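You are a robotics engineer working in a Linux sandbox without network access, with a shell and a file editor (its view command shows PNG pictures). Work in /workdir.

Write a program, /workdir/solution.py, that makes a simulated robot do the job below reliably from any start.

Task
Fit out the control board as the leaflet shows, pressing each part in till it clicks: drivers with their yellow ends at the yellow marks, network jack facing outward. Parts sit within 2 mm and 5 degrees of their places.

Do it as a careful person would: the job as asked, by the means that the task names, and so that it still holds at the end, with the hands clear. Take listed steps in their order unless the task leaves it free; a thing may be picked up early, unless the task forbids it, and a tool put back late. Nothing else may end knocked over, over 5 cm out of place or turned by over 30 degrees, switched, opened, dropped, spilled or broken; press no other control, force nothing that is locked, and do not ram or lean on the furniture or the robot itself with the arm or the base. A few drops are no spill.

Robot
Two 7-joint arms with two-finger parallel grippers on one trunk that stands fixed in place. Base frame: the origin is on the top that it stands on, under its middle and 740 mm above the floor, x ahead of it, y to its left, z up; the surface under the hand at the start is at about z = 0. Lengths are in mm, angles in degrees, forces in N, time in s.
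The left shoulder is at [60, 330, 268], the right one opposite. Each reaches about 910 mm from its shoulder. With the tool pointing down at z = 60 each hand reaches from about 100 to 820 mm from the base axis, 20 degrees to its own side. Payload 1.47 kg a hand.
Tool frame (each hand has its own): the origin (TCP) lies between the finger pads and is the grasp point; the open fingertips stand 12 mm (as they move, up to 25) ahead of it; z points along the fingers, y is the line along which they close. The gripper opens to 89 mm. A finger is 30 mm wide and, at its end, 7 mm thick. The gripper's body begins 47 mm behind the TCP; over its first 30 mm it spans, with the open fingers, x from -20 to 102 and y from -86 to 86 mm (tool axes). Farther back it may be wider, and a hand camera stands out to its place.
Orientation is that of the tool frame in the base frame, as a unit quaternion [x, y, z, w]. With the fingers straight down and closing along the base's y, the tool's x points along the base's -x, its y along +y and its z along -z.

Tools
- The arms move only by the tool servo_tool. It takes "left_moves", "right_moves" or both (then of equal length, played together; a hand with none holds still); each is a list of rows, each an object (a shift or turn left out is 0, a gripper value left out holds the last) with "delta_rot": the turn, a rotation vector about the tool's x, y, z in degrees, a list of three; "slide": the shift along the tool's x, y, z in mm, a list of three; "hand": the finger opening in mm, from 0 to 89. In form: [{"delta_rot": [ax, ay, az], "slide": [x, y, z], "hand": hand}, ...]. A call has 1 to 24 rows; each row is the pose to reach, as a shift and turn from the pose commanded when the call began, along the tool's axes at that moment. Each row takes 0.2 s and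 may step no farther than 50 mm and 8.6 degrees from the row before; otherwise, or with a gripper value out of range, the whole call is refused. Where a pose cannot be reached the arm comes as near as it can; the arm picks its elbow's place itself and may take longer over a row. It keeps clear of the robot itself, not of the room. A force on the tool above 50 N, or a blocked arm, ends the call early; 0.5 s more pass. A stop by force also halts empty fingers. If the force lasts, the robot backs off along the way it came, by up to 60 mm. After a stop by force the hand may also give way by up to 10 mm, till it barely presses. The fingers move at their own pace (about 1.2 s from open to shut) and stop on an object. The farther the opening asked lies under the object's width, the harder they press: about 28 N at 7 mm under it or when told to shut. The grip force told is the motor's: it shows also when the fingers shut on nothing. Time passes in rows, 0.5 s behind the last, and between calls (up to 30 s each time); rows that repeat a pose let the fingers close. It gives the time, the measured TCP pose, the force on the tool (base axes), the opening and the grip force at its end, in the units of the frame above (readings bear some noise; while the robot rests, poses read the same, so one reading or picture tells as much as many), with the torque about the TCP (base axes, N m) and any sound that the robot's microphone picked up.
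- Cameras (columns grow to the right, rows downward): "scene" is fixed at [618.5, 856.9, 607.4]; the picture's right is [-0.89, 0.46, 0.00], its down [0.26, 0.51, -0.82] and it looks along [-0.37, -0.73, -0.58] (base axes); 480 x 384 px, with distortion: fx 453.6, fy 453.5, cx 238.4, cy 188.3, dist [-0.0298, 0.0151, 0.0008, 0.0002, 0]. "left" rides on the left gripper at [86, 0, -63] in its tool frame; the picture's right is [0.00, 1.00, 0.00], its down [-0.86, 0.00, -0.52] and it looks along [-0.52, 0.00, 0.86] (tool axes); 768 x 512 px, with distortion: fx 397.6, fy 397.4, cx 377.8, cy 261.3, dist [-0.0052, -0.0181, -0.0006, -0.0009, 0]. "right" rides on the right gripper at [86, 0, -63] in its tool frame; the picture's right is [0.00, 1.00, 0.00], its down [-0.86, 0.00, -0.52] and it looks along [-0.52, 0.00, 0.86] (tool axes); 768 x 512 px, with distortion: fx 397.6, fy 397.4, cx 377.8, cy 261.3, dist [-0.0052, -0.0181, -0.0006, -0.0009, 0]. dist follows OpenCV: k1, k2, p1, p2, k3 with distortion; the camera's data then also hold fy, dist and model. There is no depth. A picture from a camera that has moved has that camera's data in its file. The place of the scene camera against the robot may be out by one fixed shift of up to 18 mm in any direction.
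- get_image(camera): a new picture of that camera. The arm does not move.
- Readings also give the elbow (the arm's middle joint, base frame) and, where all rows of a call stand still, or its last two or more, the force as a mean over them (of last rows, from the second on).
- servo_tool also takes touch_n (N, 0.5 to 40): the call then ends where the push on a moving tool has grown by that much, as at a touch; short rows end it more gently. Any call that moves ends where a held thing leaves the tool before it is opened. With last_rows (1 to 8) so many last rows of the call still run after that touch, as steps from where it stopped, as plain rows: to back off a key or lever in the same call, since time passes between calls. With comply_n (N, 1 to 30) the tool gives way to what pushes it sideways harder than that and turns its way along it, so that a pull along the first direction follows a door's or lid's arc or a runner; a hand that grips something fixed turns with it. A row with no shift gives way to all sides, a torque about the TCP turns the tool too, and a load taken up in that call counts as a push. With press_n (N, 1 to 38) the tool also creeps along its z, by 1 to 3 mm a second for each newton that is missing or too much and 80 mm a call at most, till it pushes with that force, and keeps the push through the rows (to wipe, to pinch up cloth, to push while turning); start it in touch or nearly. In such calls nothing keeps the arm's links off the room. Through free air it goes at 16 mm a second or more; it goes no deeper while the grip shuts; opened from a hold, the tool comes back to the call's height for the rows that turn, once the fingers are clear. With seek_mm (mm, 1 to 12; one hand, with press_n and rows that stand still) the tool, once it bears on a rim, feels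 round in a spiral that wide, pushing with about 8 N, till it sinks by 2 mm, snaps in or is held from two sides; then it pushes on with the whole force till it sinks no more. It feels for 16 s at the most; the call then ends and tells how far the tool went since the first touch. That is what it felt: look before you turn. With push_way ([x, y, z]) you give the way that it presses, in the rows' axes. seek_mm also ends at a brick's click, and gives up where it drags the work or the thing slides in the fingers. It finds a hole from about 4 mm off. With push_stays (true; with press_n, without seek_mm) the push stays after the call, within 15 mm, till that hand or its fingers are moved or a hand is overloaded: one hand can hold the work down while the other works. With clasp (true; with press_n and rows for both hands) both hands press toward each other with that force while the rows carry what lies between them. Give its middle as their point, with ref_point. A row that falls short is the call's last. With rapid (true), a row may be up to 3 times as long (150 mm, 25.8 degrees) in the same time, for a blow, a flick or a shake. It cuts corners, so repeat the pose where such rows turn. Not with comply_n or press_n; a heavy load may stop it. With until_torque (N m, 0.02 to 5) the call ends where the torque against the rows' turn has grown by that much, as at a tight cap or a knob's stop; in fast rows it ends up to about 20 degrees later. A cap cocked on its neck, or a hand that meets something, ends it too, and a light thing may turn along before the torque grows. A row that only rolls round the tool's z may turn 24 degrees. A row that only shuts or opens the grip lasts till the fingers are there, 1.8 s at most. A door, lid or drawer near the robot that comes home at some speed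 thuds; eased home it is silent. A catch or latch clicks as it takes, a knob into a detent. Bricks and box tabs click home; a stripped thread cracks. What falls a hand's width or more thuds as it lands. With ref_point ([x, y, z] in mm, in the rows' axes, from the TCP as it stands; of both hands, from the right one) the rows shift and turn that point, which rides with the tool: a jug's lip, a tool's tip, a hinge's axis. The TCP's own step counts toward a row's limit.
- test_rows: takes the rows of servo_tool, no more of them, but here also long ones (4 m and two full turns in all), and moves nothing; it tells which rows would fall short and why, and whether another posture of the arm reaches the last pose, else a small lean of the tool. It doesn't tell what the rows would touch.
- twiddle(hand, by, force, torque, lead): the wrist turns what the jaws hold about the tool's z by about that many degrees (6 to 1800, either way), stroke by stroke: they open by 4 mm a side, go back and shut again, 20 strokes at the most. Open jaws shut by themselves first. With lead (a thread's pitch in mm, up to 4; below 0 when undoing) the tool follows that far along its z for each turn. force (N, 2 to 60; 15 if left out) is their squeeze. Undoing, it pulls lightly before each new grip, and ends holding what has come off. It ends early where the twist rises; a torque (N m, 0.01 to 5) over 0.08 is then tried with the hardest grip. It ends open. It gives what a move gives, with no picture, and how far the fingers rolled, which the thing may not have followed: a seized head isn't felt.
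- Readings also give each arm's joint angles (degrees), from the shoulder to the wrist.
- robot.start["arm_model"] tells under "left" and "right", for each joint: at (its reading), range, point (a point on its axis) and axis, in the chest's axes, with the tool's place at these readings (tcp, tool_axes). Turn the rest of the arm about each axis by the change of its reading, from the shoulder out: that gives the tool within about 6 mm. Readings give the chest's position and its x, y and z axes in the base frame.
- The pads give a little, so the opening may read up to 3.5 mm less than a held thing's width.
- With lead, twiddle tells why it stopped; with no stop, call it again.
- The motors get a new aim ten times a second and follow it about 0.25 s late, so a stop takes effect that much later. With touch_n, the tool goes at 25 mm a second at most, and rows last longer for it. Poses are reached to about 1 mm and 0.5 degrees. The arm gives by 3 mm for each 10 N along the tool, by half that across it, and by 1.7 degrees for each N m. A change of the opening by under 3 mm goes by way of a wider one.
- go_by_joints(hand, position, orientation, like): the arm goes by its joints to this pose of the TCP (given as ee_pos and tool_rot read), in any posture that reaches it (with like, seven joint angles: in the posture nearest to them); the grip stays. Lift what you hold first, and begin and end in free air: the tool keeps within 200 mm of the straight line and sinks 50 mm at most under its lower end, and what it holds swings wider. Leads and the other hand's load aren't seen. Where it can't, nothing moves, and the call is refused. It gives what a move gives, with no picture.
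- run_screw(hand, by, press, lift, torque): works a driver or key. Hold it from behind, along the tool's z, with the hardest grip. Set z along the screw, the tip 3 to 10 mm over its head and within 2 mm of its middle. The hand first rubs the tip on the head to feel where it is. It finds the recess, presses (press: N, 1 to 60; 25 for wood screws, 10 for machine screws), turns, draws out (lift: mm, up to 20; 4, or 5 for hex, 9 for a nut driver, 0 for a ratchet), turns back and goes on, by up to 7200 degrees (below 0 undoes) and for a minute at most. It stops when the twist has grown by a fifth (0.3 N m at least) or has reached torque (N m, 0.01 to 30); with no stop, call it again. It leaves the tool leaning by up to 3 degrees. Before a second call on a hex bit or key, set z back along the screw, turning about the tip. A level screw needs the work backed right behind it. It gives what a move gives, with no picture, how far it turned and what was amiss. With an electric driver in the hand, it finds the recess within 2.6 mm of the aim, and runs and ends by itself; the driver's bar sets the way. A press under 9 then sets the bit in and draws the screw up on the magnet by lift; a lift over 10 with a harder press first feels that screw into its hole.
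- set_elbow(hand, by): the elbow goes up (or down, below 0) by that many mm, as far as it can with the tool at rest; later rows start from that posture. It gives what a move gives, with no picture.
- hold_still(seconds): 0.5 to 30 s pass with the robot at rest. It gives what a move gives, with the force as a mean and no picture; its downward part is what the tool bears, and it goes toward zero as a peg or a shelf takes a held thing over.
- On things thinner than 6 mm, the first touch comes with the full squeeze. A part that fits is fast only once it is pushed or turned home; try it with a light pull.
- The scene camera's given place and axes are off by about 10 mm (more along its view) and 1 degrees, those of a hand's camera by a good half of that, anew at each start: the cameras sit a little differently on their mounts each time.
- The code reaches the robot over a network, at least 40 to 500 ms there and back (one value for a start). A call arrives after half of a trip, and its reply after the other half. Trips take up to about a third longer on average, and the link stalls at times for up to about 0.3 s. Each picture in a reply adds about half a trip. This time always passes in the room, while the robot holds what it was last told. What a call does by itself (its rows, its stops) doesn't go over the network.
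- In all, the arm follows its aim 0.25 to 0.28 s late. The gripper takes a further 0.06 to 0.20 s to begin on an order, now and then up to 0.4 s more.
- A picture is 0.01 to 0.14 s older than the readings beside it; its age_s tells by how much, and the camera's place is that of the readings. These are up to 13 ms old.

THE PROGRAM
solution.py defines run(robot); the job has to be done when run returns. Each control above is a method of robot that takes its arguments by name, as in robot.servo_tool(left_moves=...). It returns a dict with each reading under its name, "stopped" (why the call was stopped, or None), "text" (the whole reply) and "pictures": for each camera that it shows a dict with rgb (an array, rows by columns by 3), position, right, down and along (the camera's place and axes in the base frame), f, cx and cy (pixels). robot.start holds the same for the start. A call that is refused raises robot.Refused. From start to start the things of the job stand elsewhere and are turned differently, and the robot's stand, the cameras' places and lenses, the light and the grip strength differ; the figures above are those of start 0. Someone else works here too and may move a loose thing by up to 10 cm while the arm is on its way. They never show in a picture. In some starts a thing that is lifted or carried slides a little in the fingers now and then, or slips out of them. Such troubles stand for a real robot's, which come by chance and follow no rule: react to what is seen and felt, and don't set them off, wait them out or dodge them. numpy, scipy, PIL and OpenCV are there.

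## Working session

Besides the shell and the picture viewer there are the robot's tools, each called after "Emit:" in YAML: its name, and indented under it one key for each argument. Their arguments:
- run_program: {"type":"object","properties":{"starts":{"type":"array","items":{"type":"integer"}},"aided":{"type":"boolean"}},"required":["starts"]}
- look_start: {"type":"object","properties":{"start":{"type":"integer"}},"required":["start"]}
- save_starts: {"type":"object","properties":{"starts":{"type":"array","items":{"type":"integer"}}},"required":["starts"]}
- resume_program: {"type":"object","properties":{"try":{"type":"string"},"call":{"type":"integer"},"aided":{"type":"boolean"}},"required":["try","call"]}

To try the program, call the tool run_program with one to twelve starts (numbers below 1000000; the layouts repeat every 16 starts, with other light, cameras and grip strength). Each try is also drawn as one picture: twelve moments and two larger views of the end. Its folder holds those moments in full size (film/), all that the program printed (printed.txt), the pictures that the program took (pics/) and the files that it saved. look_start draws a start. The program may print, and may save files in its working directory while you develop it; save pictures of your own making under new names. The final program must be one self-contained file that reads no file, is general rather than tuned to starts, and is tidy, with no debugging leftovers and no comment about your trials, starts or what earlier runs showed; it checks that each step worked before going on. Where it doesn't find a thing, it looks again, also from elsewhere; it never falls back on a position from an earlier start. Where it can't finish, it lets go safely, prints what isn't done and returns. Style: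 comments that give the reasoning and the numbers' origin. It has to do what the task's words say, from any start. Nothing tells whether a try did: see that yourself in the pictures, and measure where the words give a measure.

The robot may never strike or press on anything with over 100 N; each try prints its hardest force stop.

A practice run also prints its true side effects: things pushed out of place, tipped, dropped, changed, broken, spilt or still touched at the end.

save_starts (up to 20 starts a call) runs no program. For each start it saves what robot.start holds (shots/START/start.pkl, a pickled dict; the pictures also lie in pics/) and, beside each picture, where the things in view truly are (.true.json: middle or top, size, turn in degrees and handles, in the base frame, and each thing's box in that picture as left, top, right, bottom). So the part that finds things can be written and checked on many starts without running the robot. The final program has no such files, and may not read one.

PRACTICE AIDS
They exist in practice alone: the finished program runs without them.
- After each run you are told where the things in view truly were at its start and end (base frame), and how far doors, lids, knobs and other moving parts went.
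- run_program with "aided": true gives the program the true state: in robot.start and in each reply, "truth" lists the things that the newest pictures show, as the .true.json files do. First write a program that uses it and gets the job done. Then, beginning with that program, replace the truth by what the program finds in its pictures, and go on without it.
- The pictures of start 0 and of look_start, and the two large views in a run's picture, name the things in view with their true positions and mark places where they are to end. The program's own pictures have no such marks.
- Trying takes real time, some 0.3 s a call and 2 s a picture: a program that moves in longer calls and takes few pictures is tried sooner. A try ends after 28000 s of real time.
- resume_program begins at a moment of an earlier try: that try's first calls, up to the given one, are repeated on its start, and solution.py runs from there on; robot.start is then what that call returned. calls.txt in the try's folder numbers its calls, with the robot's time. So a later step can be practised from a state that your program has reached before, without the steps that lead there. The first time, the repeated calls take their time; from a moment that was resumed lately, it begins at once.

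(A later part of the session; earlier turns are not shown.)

```bash
cd /workdir && ls && wc -l src/*.py
```

```text
__pycache__
an1.py
avg.py
avg2.py
ba.py
ba2.py
base.py
build.py
cal.py
cal14.pkl
cal14.py
cal14b.pkl
cal14b.py
cam.py
col.npy
col.py
col2.py
collect.py
colplot.py
crops.py
data.py
dbg.py
dev.py
ex.py
fitboard.py
fitparts.py
fp2.py
geo.py
h.pkl
lab.pkl
lab.py
lay.py
mont.py
o1.py
o1.txt
o2.txt
old_motion.py
pics
rect.py
replay.py
runs
shots
show.py
solution.py
src
start0
t1.py
t2.py
th.py
th2.py
th3.py
th4.py
th5.py
tp.py
ts.py
tv.py
v
   65 src/edges.py
   40 src/ex2.py
  121 src/g.py
  333 src/job.py
   86 src/models.py
  269 src/motion.py
  210 src/plan.py
  294 src/scene.py
  247 src/vision.py
 1665 total
```

```bash
cd /workdir && cat src/g.py src/models.py && cat build.py dev.py replay.py
```

```text
import numpy as np, cv2
from functools import cache, cached_property
from itertools import product
from scipy.spatial.transform import Rotation

UP = np.array([0.0, 0.0, 1.0])


def unit(v):
    v = np.asarray(v, float)
    return v / np.linalg.norm(v, axis=-1, keepdims=True)


def turn(vector):
    return Rotation.from_rotvec(vector, degrees=True).as_matrix()


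class Pose:
    def __init__(self, p=(0, 0, 0), R=np.eye(3)):
        self.p, self.R = np.array(p, float), np.array(R, float)

    def __mul__(self, other):
        return Pose(self.p + self.R @ other.p, self.R @ other.R)

    def __call__(self, points):
        return np.asarray(points, float) @ self.R.T + self.p

    def inv(self):
        return Pose(-self.R.T @ self.p, self.R.T)

    def moved(self, change):
        return Pose(self.p + change[:3], turn(change[3:]) @ self.R if len(change) > 3 else self.R)

    def since(self, other):
        return np.r_[self.p - other.p, Rotation.from_matrix(self.R @ other.R.T).as_rotvec(degrees=True)]

    def __repr__(self):
        return '%s %s' % (np.round(self.p, 1), np.round(Rotation.from_matrix(self.R).as_euler('ZYX', degrees=True), 1))


def block(x0, x1, y0, y1, z0, z1, radius=0.0):
    lo, hi = np.array([x0, y0, z0], float), np.array([x1, y1, z1], float)
    return np.r_[(lo + hi) / 2, np.eye(3).ravel(), np.abs(hi - lo) / 2, radius]


def rod(a, b, radius):
    a, b = np.asarray(a, float), np.asarray(b, float)
    return np.r_[(a + b) / 2, np.linalg.svd([b - a])[2].ravel(), np.linalg.norm(b - a) / 2, 0, 0, radius]


def carried(solids, R, p):
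    solids = np.asarray(solids, float).reshape(-1, 16)
    Rt = np.swapaxes(R, -1, -2)
    out = np.empty(Rt.shape[:-2] + solids.shape)
    out[..., :3] = solids[:, :3] @ Rt + np.asarray(p)[..., None, :]
    out[..., 3:12] = (solids[:, 3:12].reshape(-1, 3) @ Rt).reshape(out.shape[:-1] + (9,))
    out[..., 12:] = solids[:, 12:]
    return out


def cast(solids, origin, rays):
    """Depth, solid and face (0..2) that each ray meets first."""
    depth, which, face = np.full(len(rays), np.inf), np.full(len(rays), -1), np.zeros(len(rays), int)
    if not len(rays):
        return depth, which, face
    to, half = solids[:, :3] - origin, solids[:, 12:15] + solids[:, 15:]
    far, size = np.linalg.norm(to, axis=1), np.linalg.norm(half, axis=1)
    cone = np.where(far > size, np.arcsin(np.minimum(size / far, 1)), np.pi)
    middle = unit(rays.sum(0))
    spread = np.arccos(np.clip((rays @ middle).min(), -1, 1))
    for k in np.flatnonzero(np.arccos(np.clip(to @ middle / far, -1, 1)) <= cone + spread):
        i = np.flatnonzero(rays @ to[k] >= far[k] * np.cos(cone[k]))
        axes = solids[k, 3:12].reshape(3, 3)
        pace = 1 / (axes @ rays[i].T + 1e-12)
        mid, reach = (axes @ to[k])[:, None] * pace, half[k, :, None] * np.abs(pace)
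        enter = mid - reach
        near = enter.max(0)
        hit = (near < (mid + reach).min(0)) & (near > 0) & (near < depth[i])
        i = i[hit]
        depth[i], which[i], face[i] = near[hit], k, enter[:, hit].argmax(0)
    return depth, which, face


class View:
    def __init__(self, picture, mount=Pose()):
        self.rgb = picture['rgb']
        self.lens = (picture['f'], picture.get('fy', picture['f']), picture['cx'], picture['cy'], *picture.get('dist', [0] * 5))
        axes = np.array([picture['right'], picture['down'], picture['along']]).T
        self.told = Pose(picture['position'], Rotation.from_matrix(axes).as_matrix())
        self.pose = self.told * mount
        self.last = np.array(self.rgb.shape[1::-1]) - 1

    def project(self, points):
        fx, fy, cx, cy, k1, k2, p1, p2, k3 = self.lens
        local = (np.asarray(points) - self.pose.p) @ self.pose.R
        z = np.maximum(local[..., 2], 1e-3)
        x, y = local[..., 0] / z, local[..., 1] / z
        r = np.minimum(x * x + y * y, 2.0)
        gain = 1 + r * (k1 + r * (k2 + r * k3)) + 2 * (p1 * y + p2 * x)
        return np.stack([(x * gain + p2 * r) * fx + cx, (y * gain + p1 * r) * fy + cy], -1)

    def rays(self, pixels):
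        return undistort(self.lens, pixels) @ self.pose.R.T

    def on_level(self, pixels, z):
        rays = self.rays(pixels)
        return self.pose.p + rays * ((z - self.pose.p[2]) / rays[:, 2])[:, None]

    def inside(self, pixels, margin=0):
        return ((pixels > margin) & (pixels < self.last - margin)).all(-1)


def undistort(lens, pixels):
    fx, fy, cx, cy, *dist = lens
    flat = cv2.undistortPoints(np.asarray(pixels, float).reshape(-1, 1, 2), np.array([[fx, 0, cx], [0, fy, cy], [0, 0, 1]]), np.array(dist, float))
    return unit(np.c_[flat[:, 0], np.ones(len(flat))])


def log(*a):
    log.sink(*a)
log.sink=print
from g import *
from scipy.spatial import ConvexHull

MATERIALS = (UNKNOWN, TABLE, PCB, PLATE, BLACK, RACK, SHINY, MIRROR, PAPER, SMOKE, YELLOW, GREEN, NAVY, BLUE, SKY, RED) = range(16)


def box(material, x, y, width, length, z0, z1, sharp=True):
    return material, sharp, block(x - width / 2, x + width / 2, y - length / 2, y + length / 2, z0, z1)


class Shape:
    def __init__(self, boxes, step):
        self.material, self.sharp, self.solids = (np.array(column) for column in zip(*boxes))
        self.step = step
        self.lo, self.hi = self.solids[:, :3] - self.solids[:, 12:15], self.solids[:, :3] + self.solids[:, 12:15]
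        self.corners = np.concatenate([np.where(pick, self.hi, self.lo) for pick in product((0, 1), repeat=3)])
        self.bulk = block(*np.c_[self.lo.min(0), self.hi.max(0)].ravel())
        self.middle, self.radius = self.bulk[:3], np.linalg.norm(self.bulk[12:15])

    def spaced(self, lo, hi, step):
        n = max(1, round((hi - lo) / step))
        return lo + (np.arange(n) + 0.5) * (hi - lo) / n, (hi - lo) / n

    def buried(self, points):
        return ((points[:, None] > self.lo) & (points[:, None] < self.hi)).all(2).any(1)

    @cached_property
    def edges(self):
        """Pieces of edges: their middles and half their run."""
        middles, halves = [], []
        for lo, hi in zip(self.lo[self.sharp], self.hi[self.sharp]):
            for axis in np.flatnonzero(hi - lo > 2):
                places, length = self.spaced(lo[axis], hi[axis], self.step)
                for place, pick in product(places, product((0, 1), repeat=2)):
                    middles.append(np.where(np.insert(pick, axis, 0), hi, lo))
                    middles[-1][axis] = place
                    halves.append(np.eye(3)[axis] * length / 2)
        _, first = np.unique(np.round(np.array(middles) * 2.1), axis=0, return_index=True)
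        return np.array(middles)[first], np.array(halves)[first]

    @cached_property
    def skin(self):
        """Patches of the surface: middles, normals as long as the area, materials."""
        patches = []
        for lo, hi, material in zip(self.lo, self.hi, self.material):
            for axis, side in product(range(3), (-1, 1)):
                (first, a), (second, b) = (self.spaced(lo[k], hi[k], 0.7 * self.step) for k in np.delete(range(3), axis))
                level = (hi if side > 0 else lo)[axis] + 0.02 * side
                patches += [(*np.insert(place, axis, level), *np.eye(3)[axis] * side * a * b, material) for place in product(first, second) if a * b > 0.5]
        patches = np.array(patches)
        patches = patches[~self.buried(patches[:, :3]) & (patches[:, 6] != UNKNOWN)]
        return patches[:, :3], patches[:, 3:6], patches[:, 6].astype(int)


def driver(colour):
    return Shape([box(SHINY, 0, 0, 15.3, 20.4, 8.5, 10), box(YELLOW, 0, -7.85, 13.9, 4.3, 10, 14), box(colour, 0, 2.65, 14, 14.1, 10, 11.5, False)]
                 + [box(colour, x, 2.65, 1.2, 14.1, 10, 21.7) for x in np.linspace(-6.4, 6.4, 5)]
                 + [box(BLACK, x, 0, 2.5, 20.4, 6, 8.5, False) for x in (-6.35, 6.35)]
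                 + [box(UNKNOWN, x, 0, 0.7, 18.4, 0, 6, False) for x in (-6.35, 6.35)], 3.5)


def fuse(colour):
    return Shape([box(colour, 0, 0, 4, 18.4, 6.7, 17), box(colour, 0, 0, 4.7, 19, 17, 19)]
                 + [box(SHINY, 0, y, 0.8, 5.2, 0, 6.7) for y in (-4.65, 4.65)], 2.6)


NETWORK = Shape([box(NAVY, 0, 0, 24, 26, 8.5, 10), box(MIRROR, 0, -2.5, 15.7, 20.9, 10, 23.1, False), box(SHINY, 0, -2.5, 15.7, 20.9, 23.1, 23.4)]
                + [box(BLACK, x, 0, 2.5, 15.3, 6, 8.5, False) for x in (-10, 10)]
                + [box(UNKNOWN, x, 0, 0.7, 13.4, 0, 6, False) for x in (-10, 10)], 3.5)
TERMINAL = Shape([box(GREEN, 0, 0, 15.8, 12.7, 7.8, 21.6), box(GREEN, 0, -0.2, 14.4, 7, 0, 7.8)]
                 + [box(BLACK, x, -6, 4, 0.8, 10.6, 15.4) for x in (-3.8, 3.8)]
                 + [box(SHINY, x, 1, 3.8, 3.8, 21, 21.9) for x in (-3.8, 3.8)], 3)
COVER = Shape([box(SMOKE, 0, 0, 35.6, 27.5, 0, 25.7)], 4.5)
HOLLOW_COVER = Shape([box(SMOKE, 0, 0, 35.6, 27.5, 24.2, 25.7)] + [box(SMOKE, x, 0, 1.5, 27.5, 0, 25.7) for x in (-17.05, 17.05)]
                     + [box(SMOKE, 0, y, 35.6, 1.5, 0, 25.7) for y in (-13, 13)], 4.5)
SHEET = Shape([box(PAPER, 0, 0.5, 420, 1, 0, 297)], 24)
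LEANING = Pose([0, -96, 5.4], turn([-29.6, 0, 0]))
EASEL = np.array([block(-211, 211, -97, 97, 0, 5), block(-211, 211, -40, 97, 0, 90), block(-211, 211, 10, 97, 0, 180)])
RACK_SHAPE = Shape([box(RACK, 0, 0, 91.6, 95.6, 0, 12.8)], 12)
BOARD = Shape([box(PCB, 0, 0, 175.6, 103.7, -1.6, 0), box(PLATE, 0, 0, 204, 116, -15.6, -8.4),
               box(BLACK, -58, -27.9, 30.7, 22.8, 0, 9.1), box(BLACK, -8, -25.9, 25.5, 18, 0, 8.4), box(BLACK, 65, 0, 14.2, 14.2, 0, 0.45)]
              + [box(GREEN, u, -34, 19.8, 11.9, 0, 8.9) for u in (34, 64)]
              + [box(SHINY, u, v, 8, 8, 0, 10.5, False) for u in (62, 74) for v in (20, 33)]
              + [box(SHINY, u * 83, v * 47, 6, 6, 0, 2.5, False) for u in (-1, 1) for v in (-1, 1)]
              + [box(SHINY, u * 95, v * 48, 7, 7, -8.4, -6, False) for u in (-1, 1) for v in (-1, 1)]
              + [part for u in (-57, -27, 3, 33) for part in (box(BLACK, u, 23.9, 17.9, 24, 0, 8.3), box(YELLOW, u, 9.6, 18.1, 4.1, 0, 0.1), box(SHINY, u, 46.15, 12.5, 4.8, 0, 6.6))], 6)
import re,sys
parts=[open(f'/workdir/src/{n}.py').read() for n in 'g models edges vision motion scene plan job'.split()]
src='\n\n'.join(re.sub(r'^from (g|models|edges|vision|motion|scene|plan|job) import \*\n','',p,flags=re.M).strip('\n')+'\n' for p in parts)
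src='import sys;sys.path[:0]=["/workdir"];import dev\n'+src+'\n_run=run\ndef run(robot):dev.wrap(robot,_run,log)\n'
open('/workdir/solution.py','w').write(src)
# development wrapper: logs to log.txt and records replies for offline replay
import os
os.environ['OMP_NUM_THREADS']=os.environ['OPENBLAS_NUM_THREADS']='1'
import pickle,time,traceback,resource,numpy as np,cv2
cv2.setNumThreads(1)
np.set_printoptions(precision=2,suppress=True,linewidth=250,legacy='1.25')
def strip(r):
    r=dict(r);r['pictures']={k:{a:b for a,b in v.items() if a!='rgb'} for k,v in (r.get('pictures') or {}).items()};return r
class Rec:
    def __init__(s,robot):s.r=robot;s.start=robot.start;s.Refused=robot.Refused;s.calls=[];s.t=0;s.f=open('log.txt','w')
    def __getattr__(s,name):
        def call(**k):
            try:r=getattr(s.r,name)(**k)
            except s.Refused as e:s.calls.append((name,k,str(e)));raise
            s.calls.append((name,k,strip(r)));s.t=r.get('time',s.t)
            x=[l for l in r['text'].split('\n') if l and not l.startswith(('left_','right_','time','chest','stops so'))] if name!='get_image' else []
            if x:s.log('   >>',name,x)
            return r
        return call
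    def log(s,*a):print('%6.1f #%d'%(s.t,len(s.calls)),*a,file=s.f,flush=True)
def wrap(robot,main,G):
    R=Rec(robot);G.sink=R.log;t=time.process_time()
    try:main(R)
    except BaseException:R.log(traceback.format_exc());raise
    finally:
        R.log('END cpu %.0f mem %d'%(time.process_time()-t,resource.getrusage(0).ru_maxrss/1024));pickle.dump(dict(start=strip(robot.start),calls=R.calls),open('rec.pkl','wb'))
# python replay.py runs/018_start0 : feeds the recorded replies to the present code in src
import sys;sys.path[:0]=['/workdir/src','/workdir']
from dev import *
class End(BaseException):pass
class Replay:
    class Refused(Exception):pass
    def __init__(s,d,stop=None):
        s.d=d;R=pickle.load(open(d+'/rec.pkl','rb'));s.calls=R['calls'];s.n=0;s.t=0;s.start=s.fill(R['start'],0);s.stop=stop or len(s.calls)
    def fill(s,r,n):
        r=dict(r);r['pictures']={k:dict(v,rgb=cv2.imread(f'{s.d}/pics/{n:03d}_{k}.png')[...,::-1].copy()) for k,v in r['pictures'].items()};return r
    def __getattr__(s,name):
        def call(**k):
            if s.n>=s.stop:raise End('end')
            m,kk,r=s.calls[s.n]
            if m!=name or set(k)!=set(kk):raise End(f'diverged at {s.n}: {name} {list(k)} for {m} {list(kk)}')
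            s.n+=1
            if isinstance(r,str):raise s.Refused(r)
            s.t=r.get('time',s.t);return s.fill(r,s.n)
        return call
def replay(d,stop=None,quiet=0):
    import job;R=Replay(d,stop);job.log.sink=lambda *a:R.n>=quiet and print('%6.1f #%d'%(R.t,R.n),*a);J=job.Job(R)
    try:J.work()
    except End as e:print(e)
    return J
if __name__=='__main__':replay(sys.argv[1],quiet=int(sys.argv[2]) if len(sys.argv)>2 else 0)
```

```bash
cd /workdir && cat src/motion.py
```

```text
from g import *
from scipy.sparse.csgraph import dijkstra
def facing(heading, pitch=0.0):
    return turn([0, 0, heading]) @ turn([0, -pitch, 0]) @ np.diag([-1.0, 1.0, -1.0])

def clearance(movers, others, enough=30.0):
    """movers (n,k,16), others (m,16) or (n,m,16)"""
    if len(movers) > 150 and others.ndim == 2:
        return np.concatenate([clearance(movers[k:k + 150], others, enough) for k in range(0, len(movers), 150)])
    others = np.broadcast_to(others, (len(movers),) + others.shape[-2:])
    size = np.linalg.norm(movers[..., 12:15], axis=-1) + movers[..., 15]
    apart = movers[:, :, None, :3] - others[:, None, :, :3]
    local = np.einsum('nmij,nkmj->nkmi', others[..., 3:12].reshape(others.shape[:2] + (3, 3)), apart)
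    rough = np.linalg.norm(np.maximum(np.abs(local) - others[:, None, :, 12:15], 0), axis=-1) - others[:, None, :, 15] - size[:, :, None]
    n, k, m = np.nonzero(rough < enough)
    a, b, d = movers[n, k], others[n, m], apart[n, k, m]
    A, B = a[:, 3:12].reshape(-1, 3, 3), b[:, 3:12].reshape(-1, 3, 3)
    toward = np.einsum('pi,pij->pj', local[n, k, m] - np.clip(local[n, k, m], -b[:, 12:15], b[:, 12:15]), B)
    back = np.einsum('pij,pj->pi', A, d)
    back = np.einsum('pi,pij->pj', back - np.clip(back, -a[:, 12:15], a[:, 12:15]), A)
    axes = np.concatenate([A, B, np.cross(A[:, :, None], B[:, None]).reshape(-1, 9, 3), toward[:, None], back[:, None]], 1)
    length = np.linalg.norm(axes, axis=-1)
    room = np.abs(axes @ d[:, :, None]) - np.abs(axes @ A.transpose(0, 2, 1)) @ a[:, 12:15, None] - np.abs(axes @ B.transpose(0, 2, 1)) @ b[:, 12:15, None]
    gap = np.where(length > 1e-4, room[..., 0] / np.maximum(length, 1e-4), -np.inf).max(1) - a[:, 15] - b[:, 15]
    least = np.full(len(movers), enough)
    np.minimum.at(least, n, gap)
    return least

def tip(opening):
    return np.sqrt(55 ** 2 - (opening / 2 - 8) ** 2) - 29.8

@cache
def hand_solids(opening, shut=None, margin=0.0):
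    inner, outer = (shut or opening) / 2, opening / 2
    t = tip(max(shut or opening, 16))
    fingers = [block(-15 - margin, 15 + margin, s * inner, s * (outer + thick + margin), t - back, t - front)
               for s in (-1, 1) for front, back, thick in ((0, 5, 8), (5, 14, 10.5), (14, 38, 13))]
    links = [rod((0, s * (outer + 12), t - 40), (0, s * (outer + 32), t - 68), 14) for s in (-1, 1)]
    return np.array(fingers + links + [block(-22, 22, -38, 38, -165, -62, 16), block(-55, -33, -20, 20, -125, -80, 3),
                                       block(72, 108, -19, 19, -105, -62, 3), rod((35, 0, -122), (85, 0, -92), 10)])


class Chain:
    def __init__(self, model, chest):
        self.at = np.radians(model['at'])
        self.limits = np.radians(model['range']).T + np.radians([[5], [-5]])
        self.points, self.axes = np.array(model['point']) + chest, unit(model['axis'])
        self.tool = Pose(np.array(model['tcp']) + chest, Rotation.from_matrix(np.array(model['tool_axes']).T).as_matrix())
        self.K = np.array([np.cross(np.eye(3), a) for a in self.axes])
        P, A = self.points, self.axes
        foot = P[0] * [1, 1, 0]
        self.column = np.array([rod(foot, P[0], 52), block(foot[0] - 45, foot[0] + 45, foot[1] - 45, foot[1] + 45, -20, -8, 22)])
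        self.links = [(1, rod(P[1] - 70 * A[1], P[1] + 70 * A[1], 60)), (2, rod(P[1], P[2], 58)),
                      (3, rod(P[3] - 50 * A[3], P[3] + 50 * A[3], 58)), (3, rod(P[3], P[4], 70)),
                      (5, rod(P[5] - 45 * A[5], P[5] + 45 * A[5], 50)), (5, rod(P[6] - 30 * self.tool.R[:, 2], P[6] - 105 * self.tool.R[:, 2], 48))]

    def frames(self, q):
        R, p, out = np.tile(np.eye(3), (len(q), 1, 1)), np.zeros((len(q), 3)), []
        for d, K, point in zip((q - self.at).T, self.K, self.points):
            step = np.eye(3) + np.sin(d)[:, None, None] * K + (1 - np.cos(d))[:, None, None] * (K @ K)
            on_axis = R @ point + p
            R = R @ step
            p = on_axis - R @ point
            out.append((R, p))
        return out + [(R @ self.tool.R, R @ self.tool.p + p)]

    def poses(self, q):
        return [Pose(p, R) for R, p in zip(*self.frames(np.atleast_2d(q))[-1])]

    def solve(self, poses, seed=None):
        goal_p, goal_R = np.array([g.p for g in poses]), np.array([g.R for g in poses])
        if seed is None:
            wrist = goal_p - 215 * goal_R[:, :, 2] - self.points[0]
            q = np.tile([0, 0, 0, 1.7, 0, 1.4, 0], (len(poses), 1))
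            q[:, 0] = np.arctan2(wrist[:, 1], wrist[:, 0]) * self.axes[0, 2]
        else:
            q = np.array(np.broadcast_to(seed, (len(poses), 7)))
        todo = np.arange(len(q))
        for _ in range(30):
            frames = self.frames(q[todo])
            R, p = frames[-1]
            miss = np.c_[(goal_p[todo] - p) / 300, Rotation.from_matrix(goal_R[todo] @ R.transpose(0, 2, 1)).as_rotvec()]
            axes = np.stack([F @ a for (F, _), a in zip(frames, self.axes)], 1)
            points = np.stack([F @ a + t for (F, t), a in zip(frames, self.points)], 1)
            J = np.concatenate([np.cross(axes, p[:, None] - points) / 300, axes], 2)
            J[:, 2] = 0
            step = np.linalg.solve(J @ J.transpose(0, 2, 1) + 1e-3 * np.eye(7), J @ miss[:, :, None])[..., 0]
            new = q[todo] + step / np.maximum(1, np.abs(step[:, :6]).max(1, keepdims=True) / 0.5)
            new[:, :6] = np.clip(new[:, :6], *self.limits[:, :6])
            q[todo] = new
            todo = todo[np.abs(miss).max(1) > 1e-3]
            if not len(todo):
                break
        if seed is None:
            q[:, 6] = (q[:, 6] + np.pi) % (2 * np.pi) - np.pi
        q[todo] = np.nan
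        q[(np.abs(q[:, 6]) > self.limits[1, 6]) | (q[:, 3] < np.radians(32)) | (np.abs(q[:, 4]) > np.radians(110))] = np.nan
        return q

    def solids(self, q, hand):
        frames = self.frames(np.atleast_2d(q))
        return np.concatenate([carried(s, *frames[k]) for k, s in self.links] + [carried(hand, *frames[-1])], 1)


LOW = block(-2000, 2000, -2000, 2000, 0, 24)


class Trouble(Exception):
    pass


class NoWay(Trouble):
    pass


class Arm:
    def __init__(self, robot, side, scene):
        self.robot, self.side, self.scene = robot, side, scene
        self.chain = Chain(robot.start['arm_model'][side], np.array(robot.start['chest position']))
        self.other = self.parking = self.load = self.grasp = self.table = None
        self.clicked = False
        self.read(robot.start)
        self.aim, self.mount = self.pose, Pose()
        self.camera = self.pose.inv() * View(robot.start['pictures'][side]).told

    def read(self, reply):
        get = lambda name: np.array(reply[f'{self.side}_{name}'], float)
        self.pose = Pose(get('ee_pos'), Rotation.from_quat(get('tool_rot')).as_matrix())
        self.q, self.force, self.opening = np.radians(get('joint angles')), get('ft_force'), float(get('grip_width'))
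        self.reply, self.clicked = reply, self.clicked or any(word in reply['text'] for word in ('snap', 'click'))
        if self.load:
            self.load.pose = self.pose * self.grasp.pose.inv()

    def hand(self):
        solids = hand_solids(round(self.opening))
        if self.load is None:
            return solids
        held = self.grasp.pose.inv()
        return np.vstack([solids, carried(self.load.shape.bulk, held.R, held.p)])

    def body(self, q=None, hand=None):
        return np.vstack([self.chain.column, self.chain.solids(self.q if q is None else q, self.hand() if hand is None else hand)[0]])

    def surroundings(self, without=()):
        """What is in the way once the other arm is parked."""
        return np.vstack([self.scene.obstacles(without), self.other.body(self.other.parking, hand_solids(60))])

    def room_for(self, q, obstacles, hand=None):
        q = np.atleast_2d(q)
        gaps, ok = np.full(len(q), -np.inf), np.isfinite(q[:, 0])
        if ok.any():
            solids = self.chain.solids(q[ok], self.hand() if hand is None else hand)
            own = np.concatenate([solids[:, :2], np.tile(self.chain.column, (len(solids), 1, 1))], 1)
            gaps[ok] = np.minimum(clearance(solids, obstacles), clearance(solids[:, 4:], own))
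        return gaps

    def send(self, poses, opening=None, **options):
        for first in range(0, len(poses), 24):
            batch, rows = poses[first:first + 24], []
            for pose in batch:
                step = self.aim.inv() * pose
                rows.append({'slide': step.p.tolist(), 'delta_rot': step.since(Pose())[3:].tolist()})
                if opening is not None:
                    rows[-1]['hand'] = float(np.clip(opening, 0, 89))
            self.read(self.robot.servo_tool(**{f'{self.side}_moves': rows}, **options))
            self.aim = self.pose if self.reply['stopped'] else batch[-1]
            if self.reply['stopped']:
                return False
        return True

    def slide(self, goal, step=30.0, **options):
        """Straight to the goal; False if something stopped the hand."""
        change = goal.since(self.aim)
        n = int(max(1, np.ceil(np.linalg.norm(change[:3]) / step), np.ceil(np.linalg.norm(change[3:]) / 8)))
        return self.send([self.aim.moved(change * k / n) for k in range(1, n + 1)], **options)

    def check(self, goal):
        if self.reply['stopped'] or np.linalg.norm(self.pose.p - goal.p) > 5:
            self.aim = self.pose
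            raise Trouble(f"the {self.side} hand did not arrive: {self.reply['stopped'] or 'out of reach'}")

    def line(self, goal, **options):
        self.slide(goal, **options)
        self.check(goal)

    def settle(self, goal, within=0.3, **options):
        self.line(goal, **options)
        for _ in range(5):
            miss = self.pose.since(goal)
            if np.linalg.norm(miss[:3]) < within and np.linalg.norm(miss[3:]) < 0.4:
                break
            self.aim = self.aim.moved(0.65 * miss)
            self.send([goal, goal], **options)
            self.check(goal)

    def grip(self, opening):
        self.send([self.aim] * 2, opening)

    def pinches(self, grasp):
        return max(grasp.width - 4, 2) < self.opening < grasp.width + 2

    def check_load(self):
        if not self.pinches(self.grasp):
            raise Trouble(f'the {self.load.kind.name} slipped out')

    def between(self, a, b):
        poses = self.chain.poses(np.linspace(a, b, 9))
        steps = np.array([v.since(u) for u, v in zip(poses, poses[1:])])
        n = 8 * max(np.linalg.norm(steps[:, :3], axis=1).max() / 12, np.linalg.norm(steps[:, 3:], axis=1).max() / 5)
        return np.linspace(a, b, int(n) + 2)

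    def route(self, goal):
        obstacles = np.vstack([self.scene.obstacles(), self.other.body(), LOW])
        need = np.clip(self.room_for([self.q, goal], obstacles).min() - 1.0, 0.0, 8.0)
        free = lambda a, b: self.room_for(self.between(a, b), obstacles).min() > need
        if free(self.q, goal):
            return [goal]
        nodes = [self.q, goal]
        for q in (self.q, goal):
            pose = self.chain.poses(q)[0]
            inward = unit((self.chain.points[0] - pose.p) * [1, 1, 0])
            shifts = [inward * back + UP * up for up, back in ((40, 0), (120, 0), (240, 0), (120, 100), (240, 150))]
            nodes += list(self.chain.solve([pose.moved(shift) for shift in shifts + [-70 * pose.R[:, 2], -150 * pose.R[:, 2]]], q))
        for base, roll in product((self.q[0], goal[0], (self.q[0] + goal[0]) / 2), (self.q[6], goal[6])):
            for shoulder, elbow in ((-30, 115), (-10, 80), (-45, 95)):
                nodes.append(np.r_[base, np.radians([shoulder, 0, elbow, 0, 180 - elbow - shoulder]), roll])
        nodes = np.array(nodes)
        nodes = nodes[(self.room_for(nodes, obstacles) > need) | (np.arange(len(nodes)) < 2)]
        cost = np.linalg.norm((nodes[:, None] - nodes) * [1, 1, 1, 1, 0.5, 0.5, 0.3], axis=2) + 0.2
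        checked = set()
        while True:
            total, before = dijkstra(cost, indices=0, return_predecessors=True)
            if np.isinf(total[1]):
                raise NoWay(f'the {self.side} arm finds no clear way')
            way = [1]
            while way[0]:
                way.insert(0, before[way[0]])
            for leg in zip(way, way[1:]):
                if leg not in checked and not free(*nodes[list(leg)]):
                    cost[leg] = cost[leg[::-1]] = np.inf
                    break
                checked.add(leg)
            else:
                return list(nodes[way[1:]])

    def swing(self, q):
        pose = self.chain.poses(q)[0]
        try:
            self.read(self.robot.go_by_joints(hand=self.side, position=pose.p.tolist(), like=np.degrees(q).tolist(),
                                              orientation=Rotation.from_matrix(pose.R).as_quat().tolist()))
            self.aim = pose
        except self.robot.Refused as refusal:
            log('refused', refusal, pose, np.degrees(q - self.q).round())
            if np.abs(q - self.q).max() > 1.0:
                self.swing((self.q + q) / 2)
                return self.swing(q)
            self.send(self.chain.poses(self.between(self.q, q)[1:]))
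        self.check(pose)

    def travel(self, goal):
        for corner in self.route(goal):
            self.swing(corner)

    def parked(self):
        return np.abs(self.q - self.parking).max() < 0.15

    def park(self):
        if not self.parked():
            self.travel(self.parking)
```

```bash
cd /workdir && cat src/scene.py
```

```text
from vision import *
from motion import *
from collections import namedtuple


class Kind:
    def __init__(self, name, shape, either_way=False, twin=None, inner=None):
        self.name, self.shape, self.inner = name, shape, inner or shape
        self.turns = [Pose(), Pose(R=turn([0, 0, 180]))] if either_way else [Pose()]
        self.twin = twin and Pose(shape.middle, turn(twin)) * Pose(-shape.middle)


BLUE_DRIVER, RED_DRIVER = Kind('blue driver', driver(BLUE)), Kind('red driver', driver(RED))
BLUE_FUSE, RED_FUSE = Kind('blue fuse', fuse(SKY), True), Kind('red fuse', fuse(RED), True)
NETWORK_MODULE = Kind('network module', NETWORK)
FUSE_COVER = Kind('fuse cover', COVER, True, (180, 0, 0), HOLLOW_COVER)
TERMINAL_BLOCK = Kind('terminal block', TERMINAL, False, (0, 0, 180))
STEPS = [(BLUE_DRIVER, (-57, 24, 2.4)), (BLUE_DRIVER, (-27, 24, 2.4)), (BLUE_DRIVER, (3, 24, 2.4)), (RED_DRIVER, (33, 24, 2.4)),
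         (NETWORK_MODULE, (-8, -26, 2.4)), (BLUE_FUSE, (-48, -28, 2.9)), (RED_FUSE, (-68, -28, 2.9)), (FUSE_COVER, (-58, -28, 0)),
         (TERMINAL_BLOCK, (34, -34, 1.4)), (TERMINAL_BLOCK, (64, -34, 1.4))]
SOCKET_TOP, PCB_TOP = 9.0, 15.6
Family = namedtuple('Family', 'kinds area contrast height')
FAMILIES = [Family({RED_DRIVER: RED, RED_FUSE: RED}, 25, 0.2, 9), Family({BLUE_DRIVER: BLUE, NETWORK_MODULE: NAVY, BLUE_FUSE: SKY}, 30, 0.2, 9),
            Family({TERMINAL_BLOCK: GREEN}, 85, 0.2, 11), Family({FUSE_COVER: SMOKE, NETWORK_MODULE: SHINY}, 280, 0.09, 15)]
STEEP, GLARE = 0.57, 0.96
TRUNK = np.array([block(-15, 15, -15, 15, -30, 8, 36), block(-45, 42, -32, 32, 38, 88), block(-105, 70, -28, 28, 86, 105),
                  rod((-15, 0, 102), (-150, 0, 780), 25)])


def placed(solids, pose):
    return carried(solids, pose.R, pose.p)


class Thing:
    def __init__(self, kind, pose):
        self.kind, self.shape, self.pose, self.seated, self.held = kind, kind.shape, pose, False, False

    @property
    def middle(self):
        return self.pose(self.shape.middle)


class Hint:
    """A patch of colour that nothing known explains."""

    def __init__(self, middle, family, fits, distance):
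        self.middle, self.family, self.fits, self.distance = middle, family, fits, distance


def apart(a, b):
    return np.linalg.norm((a - b)[..., :2], axis=-1)


def hidden(points, eye, solids):
    return cast(solids, eye, unit(points - eye))[0] < np.linalg.norm(points - eye, axis=1) - 2


def in_view(points, camera, solids):
    x, y, z = camera.inv()(points).T
    steepness = unit(camera.p - points)[:, 2]
    good = (np.abs(x) < 0.85 * z) & (np.abs(y) < 0.55 * z) & (steepness > STEEP + 0.05) & (steepness < GLARE)
    if len(solids):
        good[good] = ~hidden(points[good], camera.p, solids)
    return good


class Scene:
    def __init__(self):
        self.board = self.sheet = self.rack = None
        self.things, self.hints, self.dismissed, self.failures, self.unseen = [], [], [], [], np.zeros((0, 3))

    def loose(self):
        return [thing for thing in self.things if not thing.seated and not thing.held]

    def furniture(self):
        """(solids, material) of the bench and the leaflet"""
        if self.board is None:
            return [(block(-2000, 2000, -2000, 2000, -100, 0), TABLE)]
        bench = Pose(self.board.p * [1, 1, 0], self.board.R)
        items = [(placed(block(-560, 900, -370, 400, -100, 0), bench), TABLE), (placed(block(-900, 900, 400, 500, 0, 1500), bench), UNKNOWN)]
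        if self.sheet:
            items += [(placed(SHEET.solids, self.sheet), PAPER), (placed(EASEL, self.sheet * LEANING.inv()), UNKNOWN)]
        return items

    def shapes(self, without):
        return [(shape, pose, None) for shape, pose in ((BOARD, self.board), (RACK_SHAPE, self.rack)) if pose and shape not in without] + [
            (thing.shape, thing.pose, thing) for thing in self.things if thing not in without]

    def contents(self, without=()):
        """Solids, with the material and the owner of each."""
        items = [(np.reshape(solids, (-1, 16)), material, None) for solids, material in self.furniture()]
        items += [(placed(shape.solids, pose), shape.material, thing) for shape, pose, thing in self.shapes(without)]
        return (np.vstack([solids for solids, _, _ in items]), np.concatenate([np.broadcast_to(m, len(solids)) for solids, m, _ in items]),
                [thing for solids, _, thing in items for _ in solids])

    def look(self, photo, without=()):
        solids, materials, owners = self.contents(without)
        look = Look(photo, solids, materials)
        look.owners = owners + [None] * (len(photo.robot) + 1)
        return look

    def obstacles(self, without=(), fine=False):
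        solids = [solids for solids, _ in self.furniture()] + [TRUNK]
        if self.sheet is None:
            solids.append(block(-2000, 2000, -2000, 2000, 0, 275))
        solids += [placed(shape.solids if fine else shape.bulk, pose) for shape, pose, thing in self.shapes(without) if not (thing and thing.held)]
        for x, y, z in (hint.middle for hint in self.hints):
            solids.append(block(x - 12, x + 12, y - 12, y + 12, 0, z + 12, 8))
        return np.vstack(solids)

    def on_board(self, point, margin=0):
        return (np.abs(self.board.inv()(point)[:2]) < BOARD.hi[1, :2] + margin).all()

    def on_bench(self, points):
        return (np.abs(self.board.inv()(points)[..., :2]) < (540, 340)).all(-1) & (points[..., 0] > -50)

    def cells(self, radius):
        """A grid of points over the bench round the board."""
        steps = np.arange(-radius, radius + 1, 30)
        points = self.board([(u, v, 12) for u in steps for v in steps])
        return points[self.on_bench(points) & (apart(points, self.board.p) < radius)]

    def spot_hints(self, look):
        photo, found = look.photo, []
        known = np.array([owner is not None for owner in look.owners])[look.which]
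        shrunk = lambda mask, size: cv2.erode(mask.view(np.uint8), np.ones((size, size))) > 0
        open_view = shrunk(~known & (look.material != UNKNOWN) & (look.material != PAPER), 7) & photo.stands_out()
        for family in FAMILIES:
            fits = {kind: photo.fits(colour) for kind, colour in family.kinds.items()}
            new = (np.max(list(fits.values()), 0) > look.fit + 0.45) & (shrunk(look.material == TABLE, 9) if FUSE_COVER in fits else open_view)
            new = cv2.morphologyEx(new.view(np.uint8), cv2.MORPH_OPEN, np.ones((2, 2)))
            count, labels = cv2.connectedComponents(cv2.dilate(new, np.ones((5, 5))))
            ys, xs = np.nonzero(new)
            for label in range(1, count):
                y, x = ys[labels[ys, xs] == label], xs[labels[ys, xs] == label]
                depth, ray = np.median(look.depth[y, x]), photo.rays([x.mean(), y.mean()])[0]
                area = len(y) * (depth / photo.lens[0]) ** 2
                if family.area < area < 3500 and -ray[2] > STEEP and photo.contrast(y, x) > family.contrast:
                    hint = Hint(photo.pose.p + ray * (depth + family.height / ray[2]), family, {kind: fit[y, x].mean() for kind, fit in fits.items()}, depth)
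                    if self.on_bench(hint.middle):
                        found.append(hint)
        return found

    def shows(self, look, point, radius=10):
        """Whether nothing hides the place."""
        points = point + radius * np.array([[0, 0, 0], [1, 0, 0], [-1, 0, 0], [0, 1, 0], [0, -1, 0]])
        pixels = look.photo.project(points)
        if not look.photo.inside(pixels, 10).all():
            return False
        x, y = pixels.astype(int).T
        return (look.depth[y, x] > np.linalg.norm(points - look.photo.pose.p, axis=1) - 25).all()

    def unexplained(self, hints):
        return [hint for hint in hints if not any(apart(hint.middle, thing.middle) < 0.8 * thing.shape.radius for thing in self.things if not thing.held)
                and not any(apart(hint.middle, old.middle) < 12 and hint.family is old.family for old in self.dismissed)]

    def cross_off(self, photo):
        self.unseen = self.unseen[~in_view(self.unseen, photo.pose, np.vstack([self.contents()[0], photo.robot]))]

    def dismiss(self, hint):
        self.dismissed.append(hint)
        self.hints = self.unexplained(self.hints)

    def lose(self, thing):
        """Its pose is no longer known; what is left is a hint to look there."""
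        self.things.remove(thing)
        family = next(family for family in FAMILIES if thing.kind in family.kinds)
        spot = thing.middle * [1, 1, 0] + UP * (family.height + PCB_TOP * self.on_board(thing.middle))
        self.hints.append(Hint(spot, family, {kind: float(kind is thing.kind) for kind in family.kinds}, np.inf))
        self.dismissed = [hint for hint in self.dismissed if apart(hint.middle, spot) > 60]

    def confirm(self, thing, photo):
        """Whether the photo shows the thing where it is thought to be."""
        match = Match(thing.shape, [self.look(photo, [thing])], thing.pose, (1.5, 1.5, 1.5, 3, 3, 3))
        moved = photo.project(match.pose(thing.shape.corners)) - photo.project(thing.pose(thing.shape.corners))
        off = np.linalg.norm(moved, axis=1).mean() * np.linalg.norm(thing.middle - photo.pose.p) / photo.lens[0]
        log('confirm', thing.kind.name, match.pose.since(thing.pose), 'off %.2f score %.0f area %.0f support %.2f' % (off, match.score, match.area, match.support))
        return off < 1.3 and match.score > 0.25 * match.area and match.support > 0.4

    def entry(self, thing, seat):
        """How far above its seat a part begins to meet what is there."""
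        lifts = np.arange(0, 30, 0.5)
        bulks = np.array([placed(thing.shape.bulk, seat.moved(UP * lift)) for lift in lifts])
        return lifts[np.argmax(clearance(bulks, self.obstacles([thing], fine=True), 1.0) > 0)]

    def update(self, photo):
        """Forget what is gone and note what is new."""
        look = self.look(photo)
        for thing in self.loose():
            pixels = np.array([owner is thing for owner in look.owners])[look.which]
            if self.shows(look, thing.middle) and pixels.sum() > 60 and look.fit[pixels].mean() < 0.25:
                log('gone', thing.kind.name, thing.middle, look.fit[pixels].mean())
                self.things.remove(thing)
                return self.update(photo)
        self.cross_off(photo)
        found = self.unexplained(self.spot_hints(look))
        alike = lambda a, b: a.family is b.family and apart(a.middle, b.middle) < 22

        def outdated(hint):
            sight = photo.pose.p - hint.middle
            if np.linalg.norm(sight) > max(hint.distance, 260) or not self.shows(look, hint.middle):
                return False
            x, y = photo.project(hint.middle).astype(int)
            bare = look.fit[y - 8:y + 9, x - 8:x + 9].mean() > 0.5 and STEEP < unit(sight)[2] < GLARE
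            return bare or any(alike(hint, new) for new in found)

        self.hints = [hint for hint in self.hints if not outdated(hint)]
        self.hints += [new for new in found if not any(alike(new, old) for old in self.hints)]
        return found

    def identify(self, photos, spot, kinds):
        looks = [self.look(photo) for photo in photos]
        kind, match = max(((kind, locate(kind.shape, looks, spot)) for kind in kinds), key=lambda pair: pair[1].score * (1 + pair[1].support))
        log('identify', spot, kind.name, match)
        each = np.array([rate(kind.shape, [look], match.pose.R[None], match.pose(kind.shape.middle)[None]) for look in looks])[..., 0]
        log('   each', each.ravel())
        if match.score < 0.4 * match.area or match.support < 0.4 or (each[:, 0] < 0.1 * each[:, 1]).any() or each[:, 1].min() < 25:
            return None
        thing = Thing(kind, right_way_round(kind, looks, match.pose, LEVEL))
        self.things.append(thing)
        self.hints = self.unexplained(self.hints)
        return thing

    def find_board(self, photo):
        looks = [self.look(photo, [BOARD])]
        green = cv2.blur(np.float32(photo.fits(PCB) - photo.fits(UNKNOWN) > 0.5), (61, 61))
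        y, x = np.unravel_index(green.argmax(), green.shape)
        R = turn(np.arange(0, 360, 0.5)[:, None] * UP)
        p = photo.on_level([x, y], PCB_TOP) + BOARD.middle + np.random.default_rng(0).normal(size=(len(R), 3)) * [25, 25, 0]
        pose = search(BOARD, looks, R, p, (20, 20, 3, 0, 0, 8))
        options = [self.place_board(looks, pose * Pose(R=turn([0, 0, yaw]))) for yaw in (0, 180)]
        match = max(options, key=lambda match: match.support)
        log('board', options)
        if match.support > 0.5 and match.area > 12000:
            self.board = Pose([*match.pose.p[:2], PCB_TOP], laid(BOARD, match.pose.R)[0])

    def place_board(self, looks, pose):
        pose = search(BOARD, looks, pose.R[None], pose(BOARD.middle)[None], (5, 5, 5, 0.5, 0.5, 1))
        return Match(BOARD, looks, pose, (10, 10, 10, 2, 2, 2), (6, 4, 3, 2, 1.5))

    def find_fixture(self, shape, photos, standing, yaws):
        looks, chance = [self.look(photo, [shape]) for photo in photos], np.random.default_rng(0)
        R = turn(chance.uniform(*yaws, 2500)[:, None] * UP) @ self.board.R @ standing.R
        p = self.board(chance.uniform((-400, -250, 0), (400, 380, 0), (len(R), 3)))
        p[:, 2] = standing(shape.middle)[2]
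        pose = search(shape, looks, R, p, (20, 20, 0, 0, 0, 8))
        pose = search(shape, looks, pose.R @ np.array([np.eye(3), turn([0, 0, 90 * (shape is RACK_SHAPE)])]), np.tile(pose(shape.middle), (2, 1)), (4, 4, 0, 0, 0, 2))
        match = Match(shape, looks, pose, (5, 5, 0.1, 0.05, 0.05, 3), (6, 4, 3, 2))
        log('fixture', match)
        return match.pose if match.score > 0.4 * match.area > 1500 else None

    def find_fixtures(self, photos):
        self.sheet = None
        self.sheet = self.find_fixture(SHEET, photos, LEANING, (-35, 35))
        self.rack = self.find_fixture(RACK_SHAPE, photos, Pose(), (0, 90))

    def calibrate(self, arms, photos):
        """photos: (arm, photo)"""
        measured = []
        for arm, photo in photos:
            match = self.place_board([self.look(photo, [BOARD])], self.board)
            if match.support > 0.5 and match.area > 12000:
                spread = 4 * np.linalg.inv(match.information) + np.diag(np.square([0.15, 0.15, 0.2, 0.04, 0.04, 0.04]))
                measured.append((arm, photo.told, photo.pose.inv() * match.pose, np.linalg.inv(spread)))
        sigma = np.array([8, 8, 8, 1, 1, 1] * 2 + [50, 50, 0.01, 0.001, 0.001, 10])
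        for round_ in range(5):
            H, g, misses = np.diag(sigma ** -2), np.zeros(18), []
            g[:12] = -np.concatenate([arm.mount.since(Pose()) for arm in arms]) / sigma[:12] ** 2
            for arm, told, in_camera, weight in measured:
                k, camera = 6 * arms.index(arm), told * arm.mount
                seen = camera * in_camera
                miss, J = seen.since(self.board), np.c_[np.zeros((6, 12)), -np.eye(6)]
                J[:3, k:k + 3] = J[3:, k + 3:k + 6] = camera.R
                J[:3, k + 3:k + 6] = np.radians(np.cross(camera.R.T, seen.p - camera.p).T)
                weight = weight / (1 + (round_ > 1) * (miss @ weight @ miss) / 20)
                H, g = H + J.T @ weight @ J, g - J.T @ weight @ miss
                misses.append(miss)
            step = np.linalg.solve(H, g)
            for k, arm in enumerate(arms):
                arm.mount = arm.mount * Pose().moved(step[6 * k:6 * k + 6])
            self.board = self.board.moved(step[12:])
        for arm, photo in photos:
            photo.pose = photo.told * arm.mount
        log('calibrated', len(measured), len(photos), self.board, [arm.mount.since(Pose()) for arm in arms], np.std(misses, 0))
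        return [sum(arm is who for who, *_ in measured) for arm in arms]


def right_way_round(kind, looks, pose, slack):
    if not kind.twin:
        return pose
    options = [Match(kind.shape, looks, option, np.array(slack) / 10) for option in (pose, pose * kind.twin)]
    merit = [match.score - 2 * unevenness(kind.inner, looks, match.pose) for match in options]
    log('twin', merit)
    return options[np.argmax(merit)].pose
```

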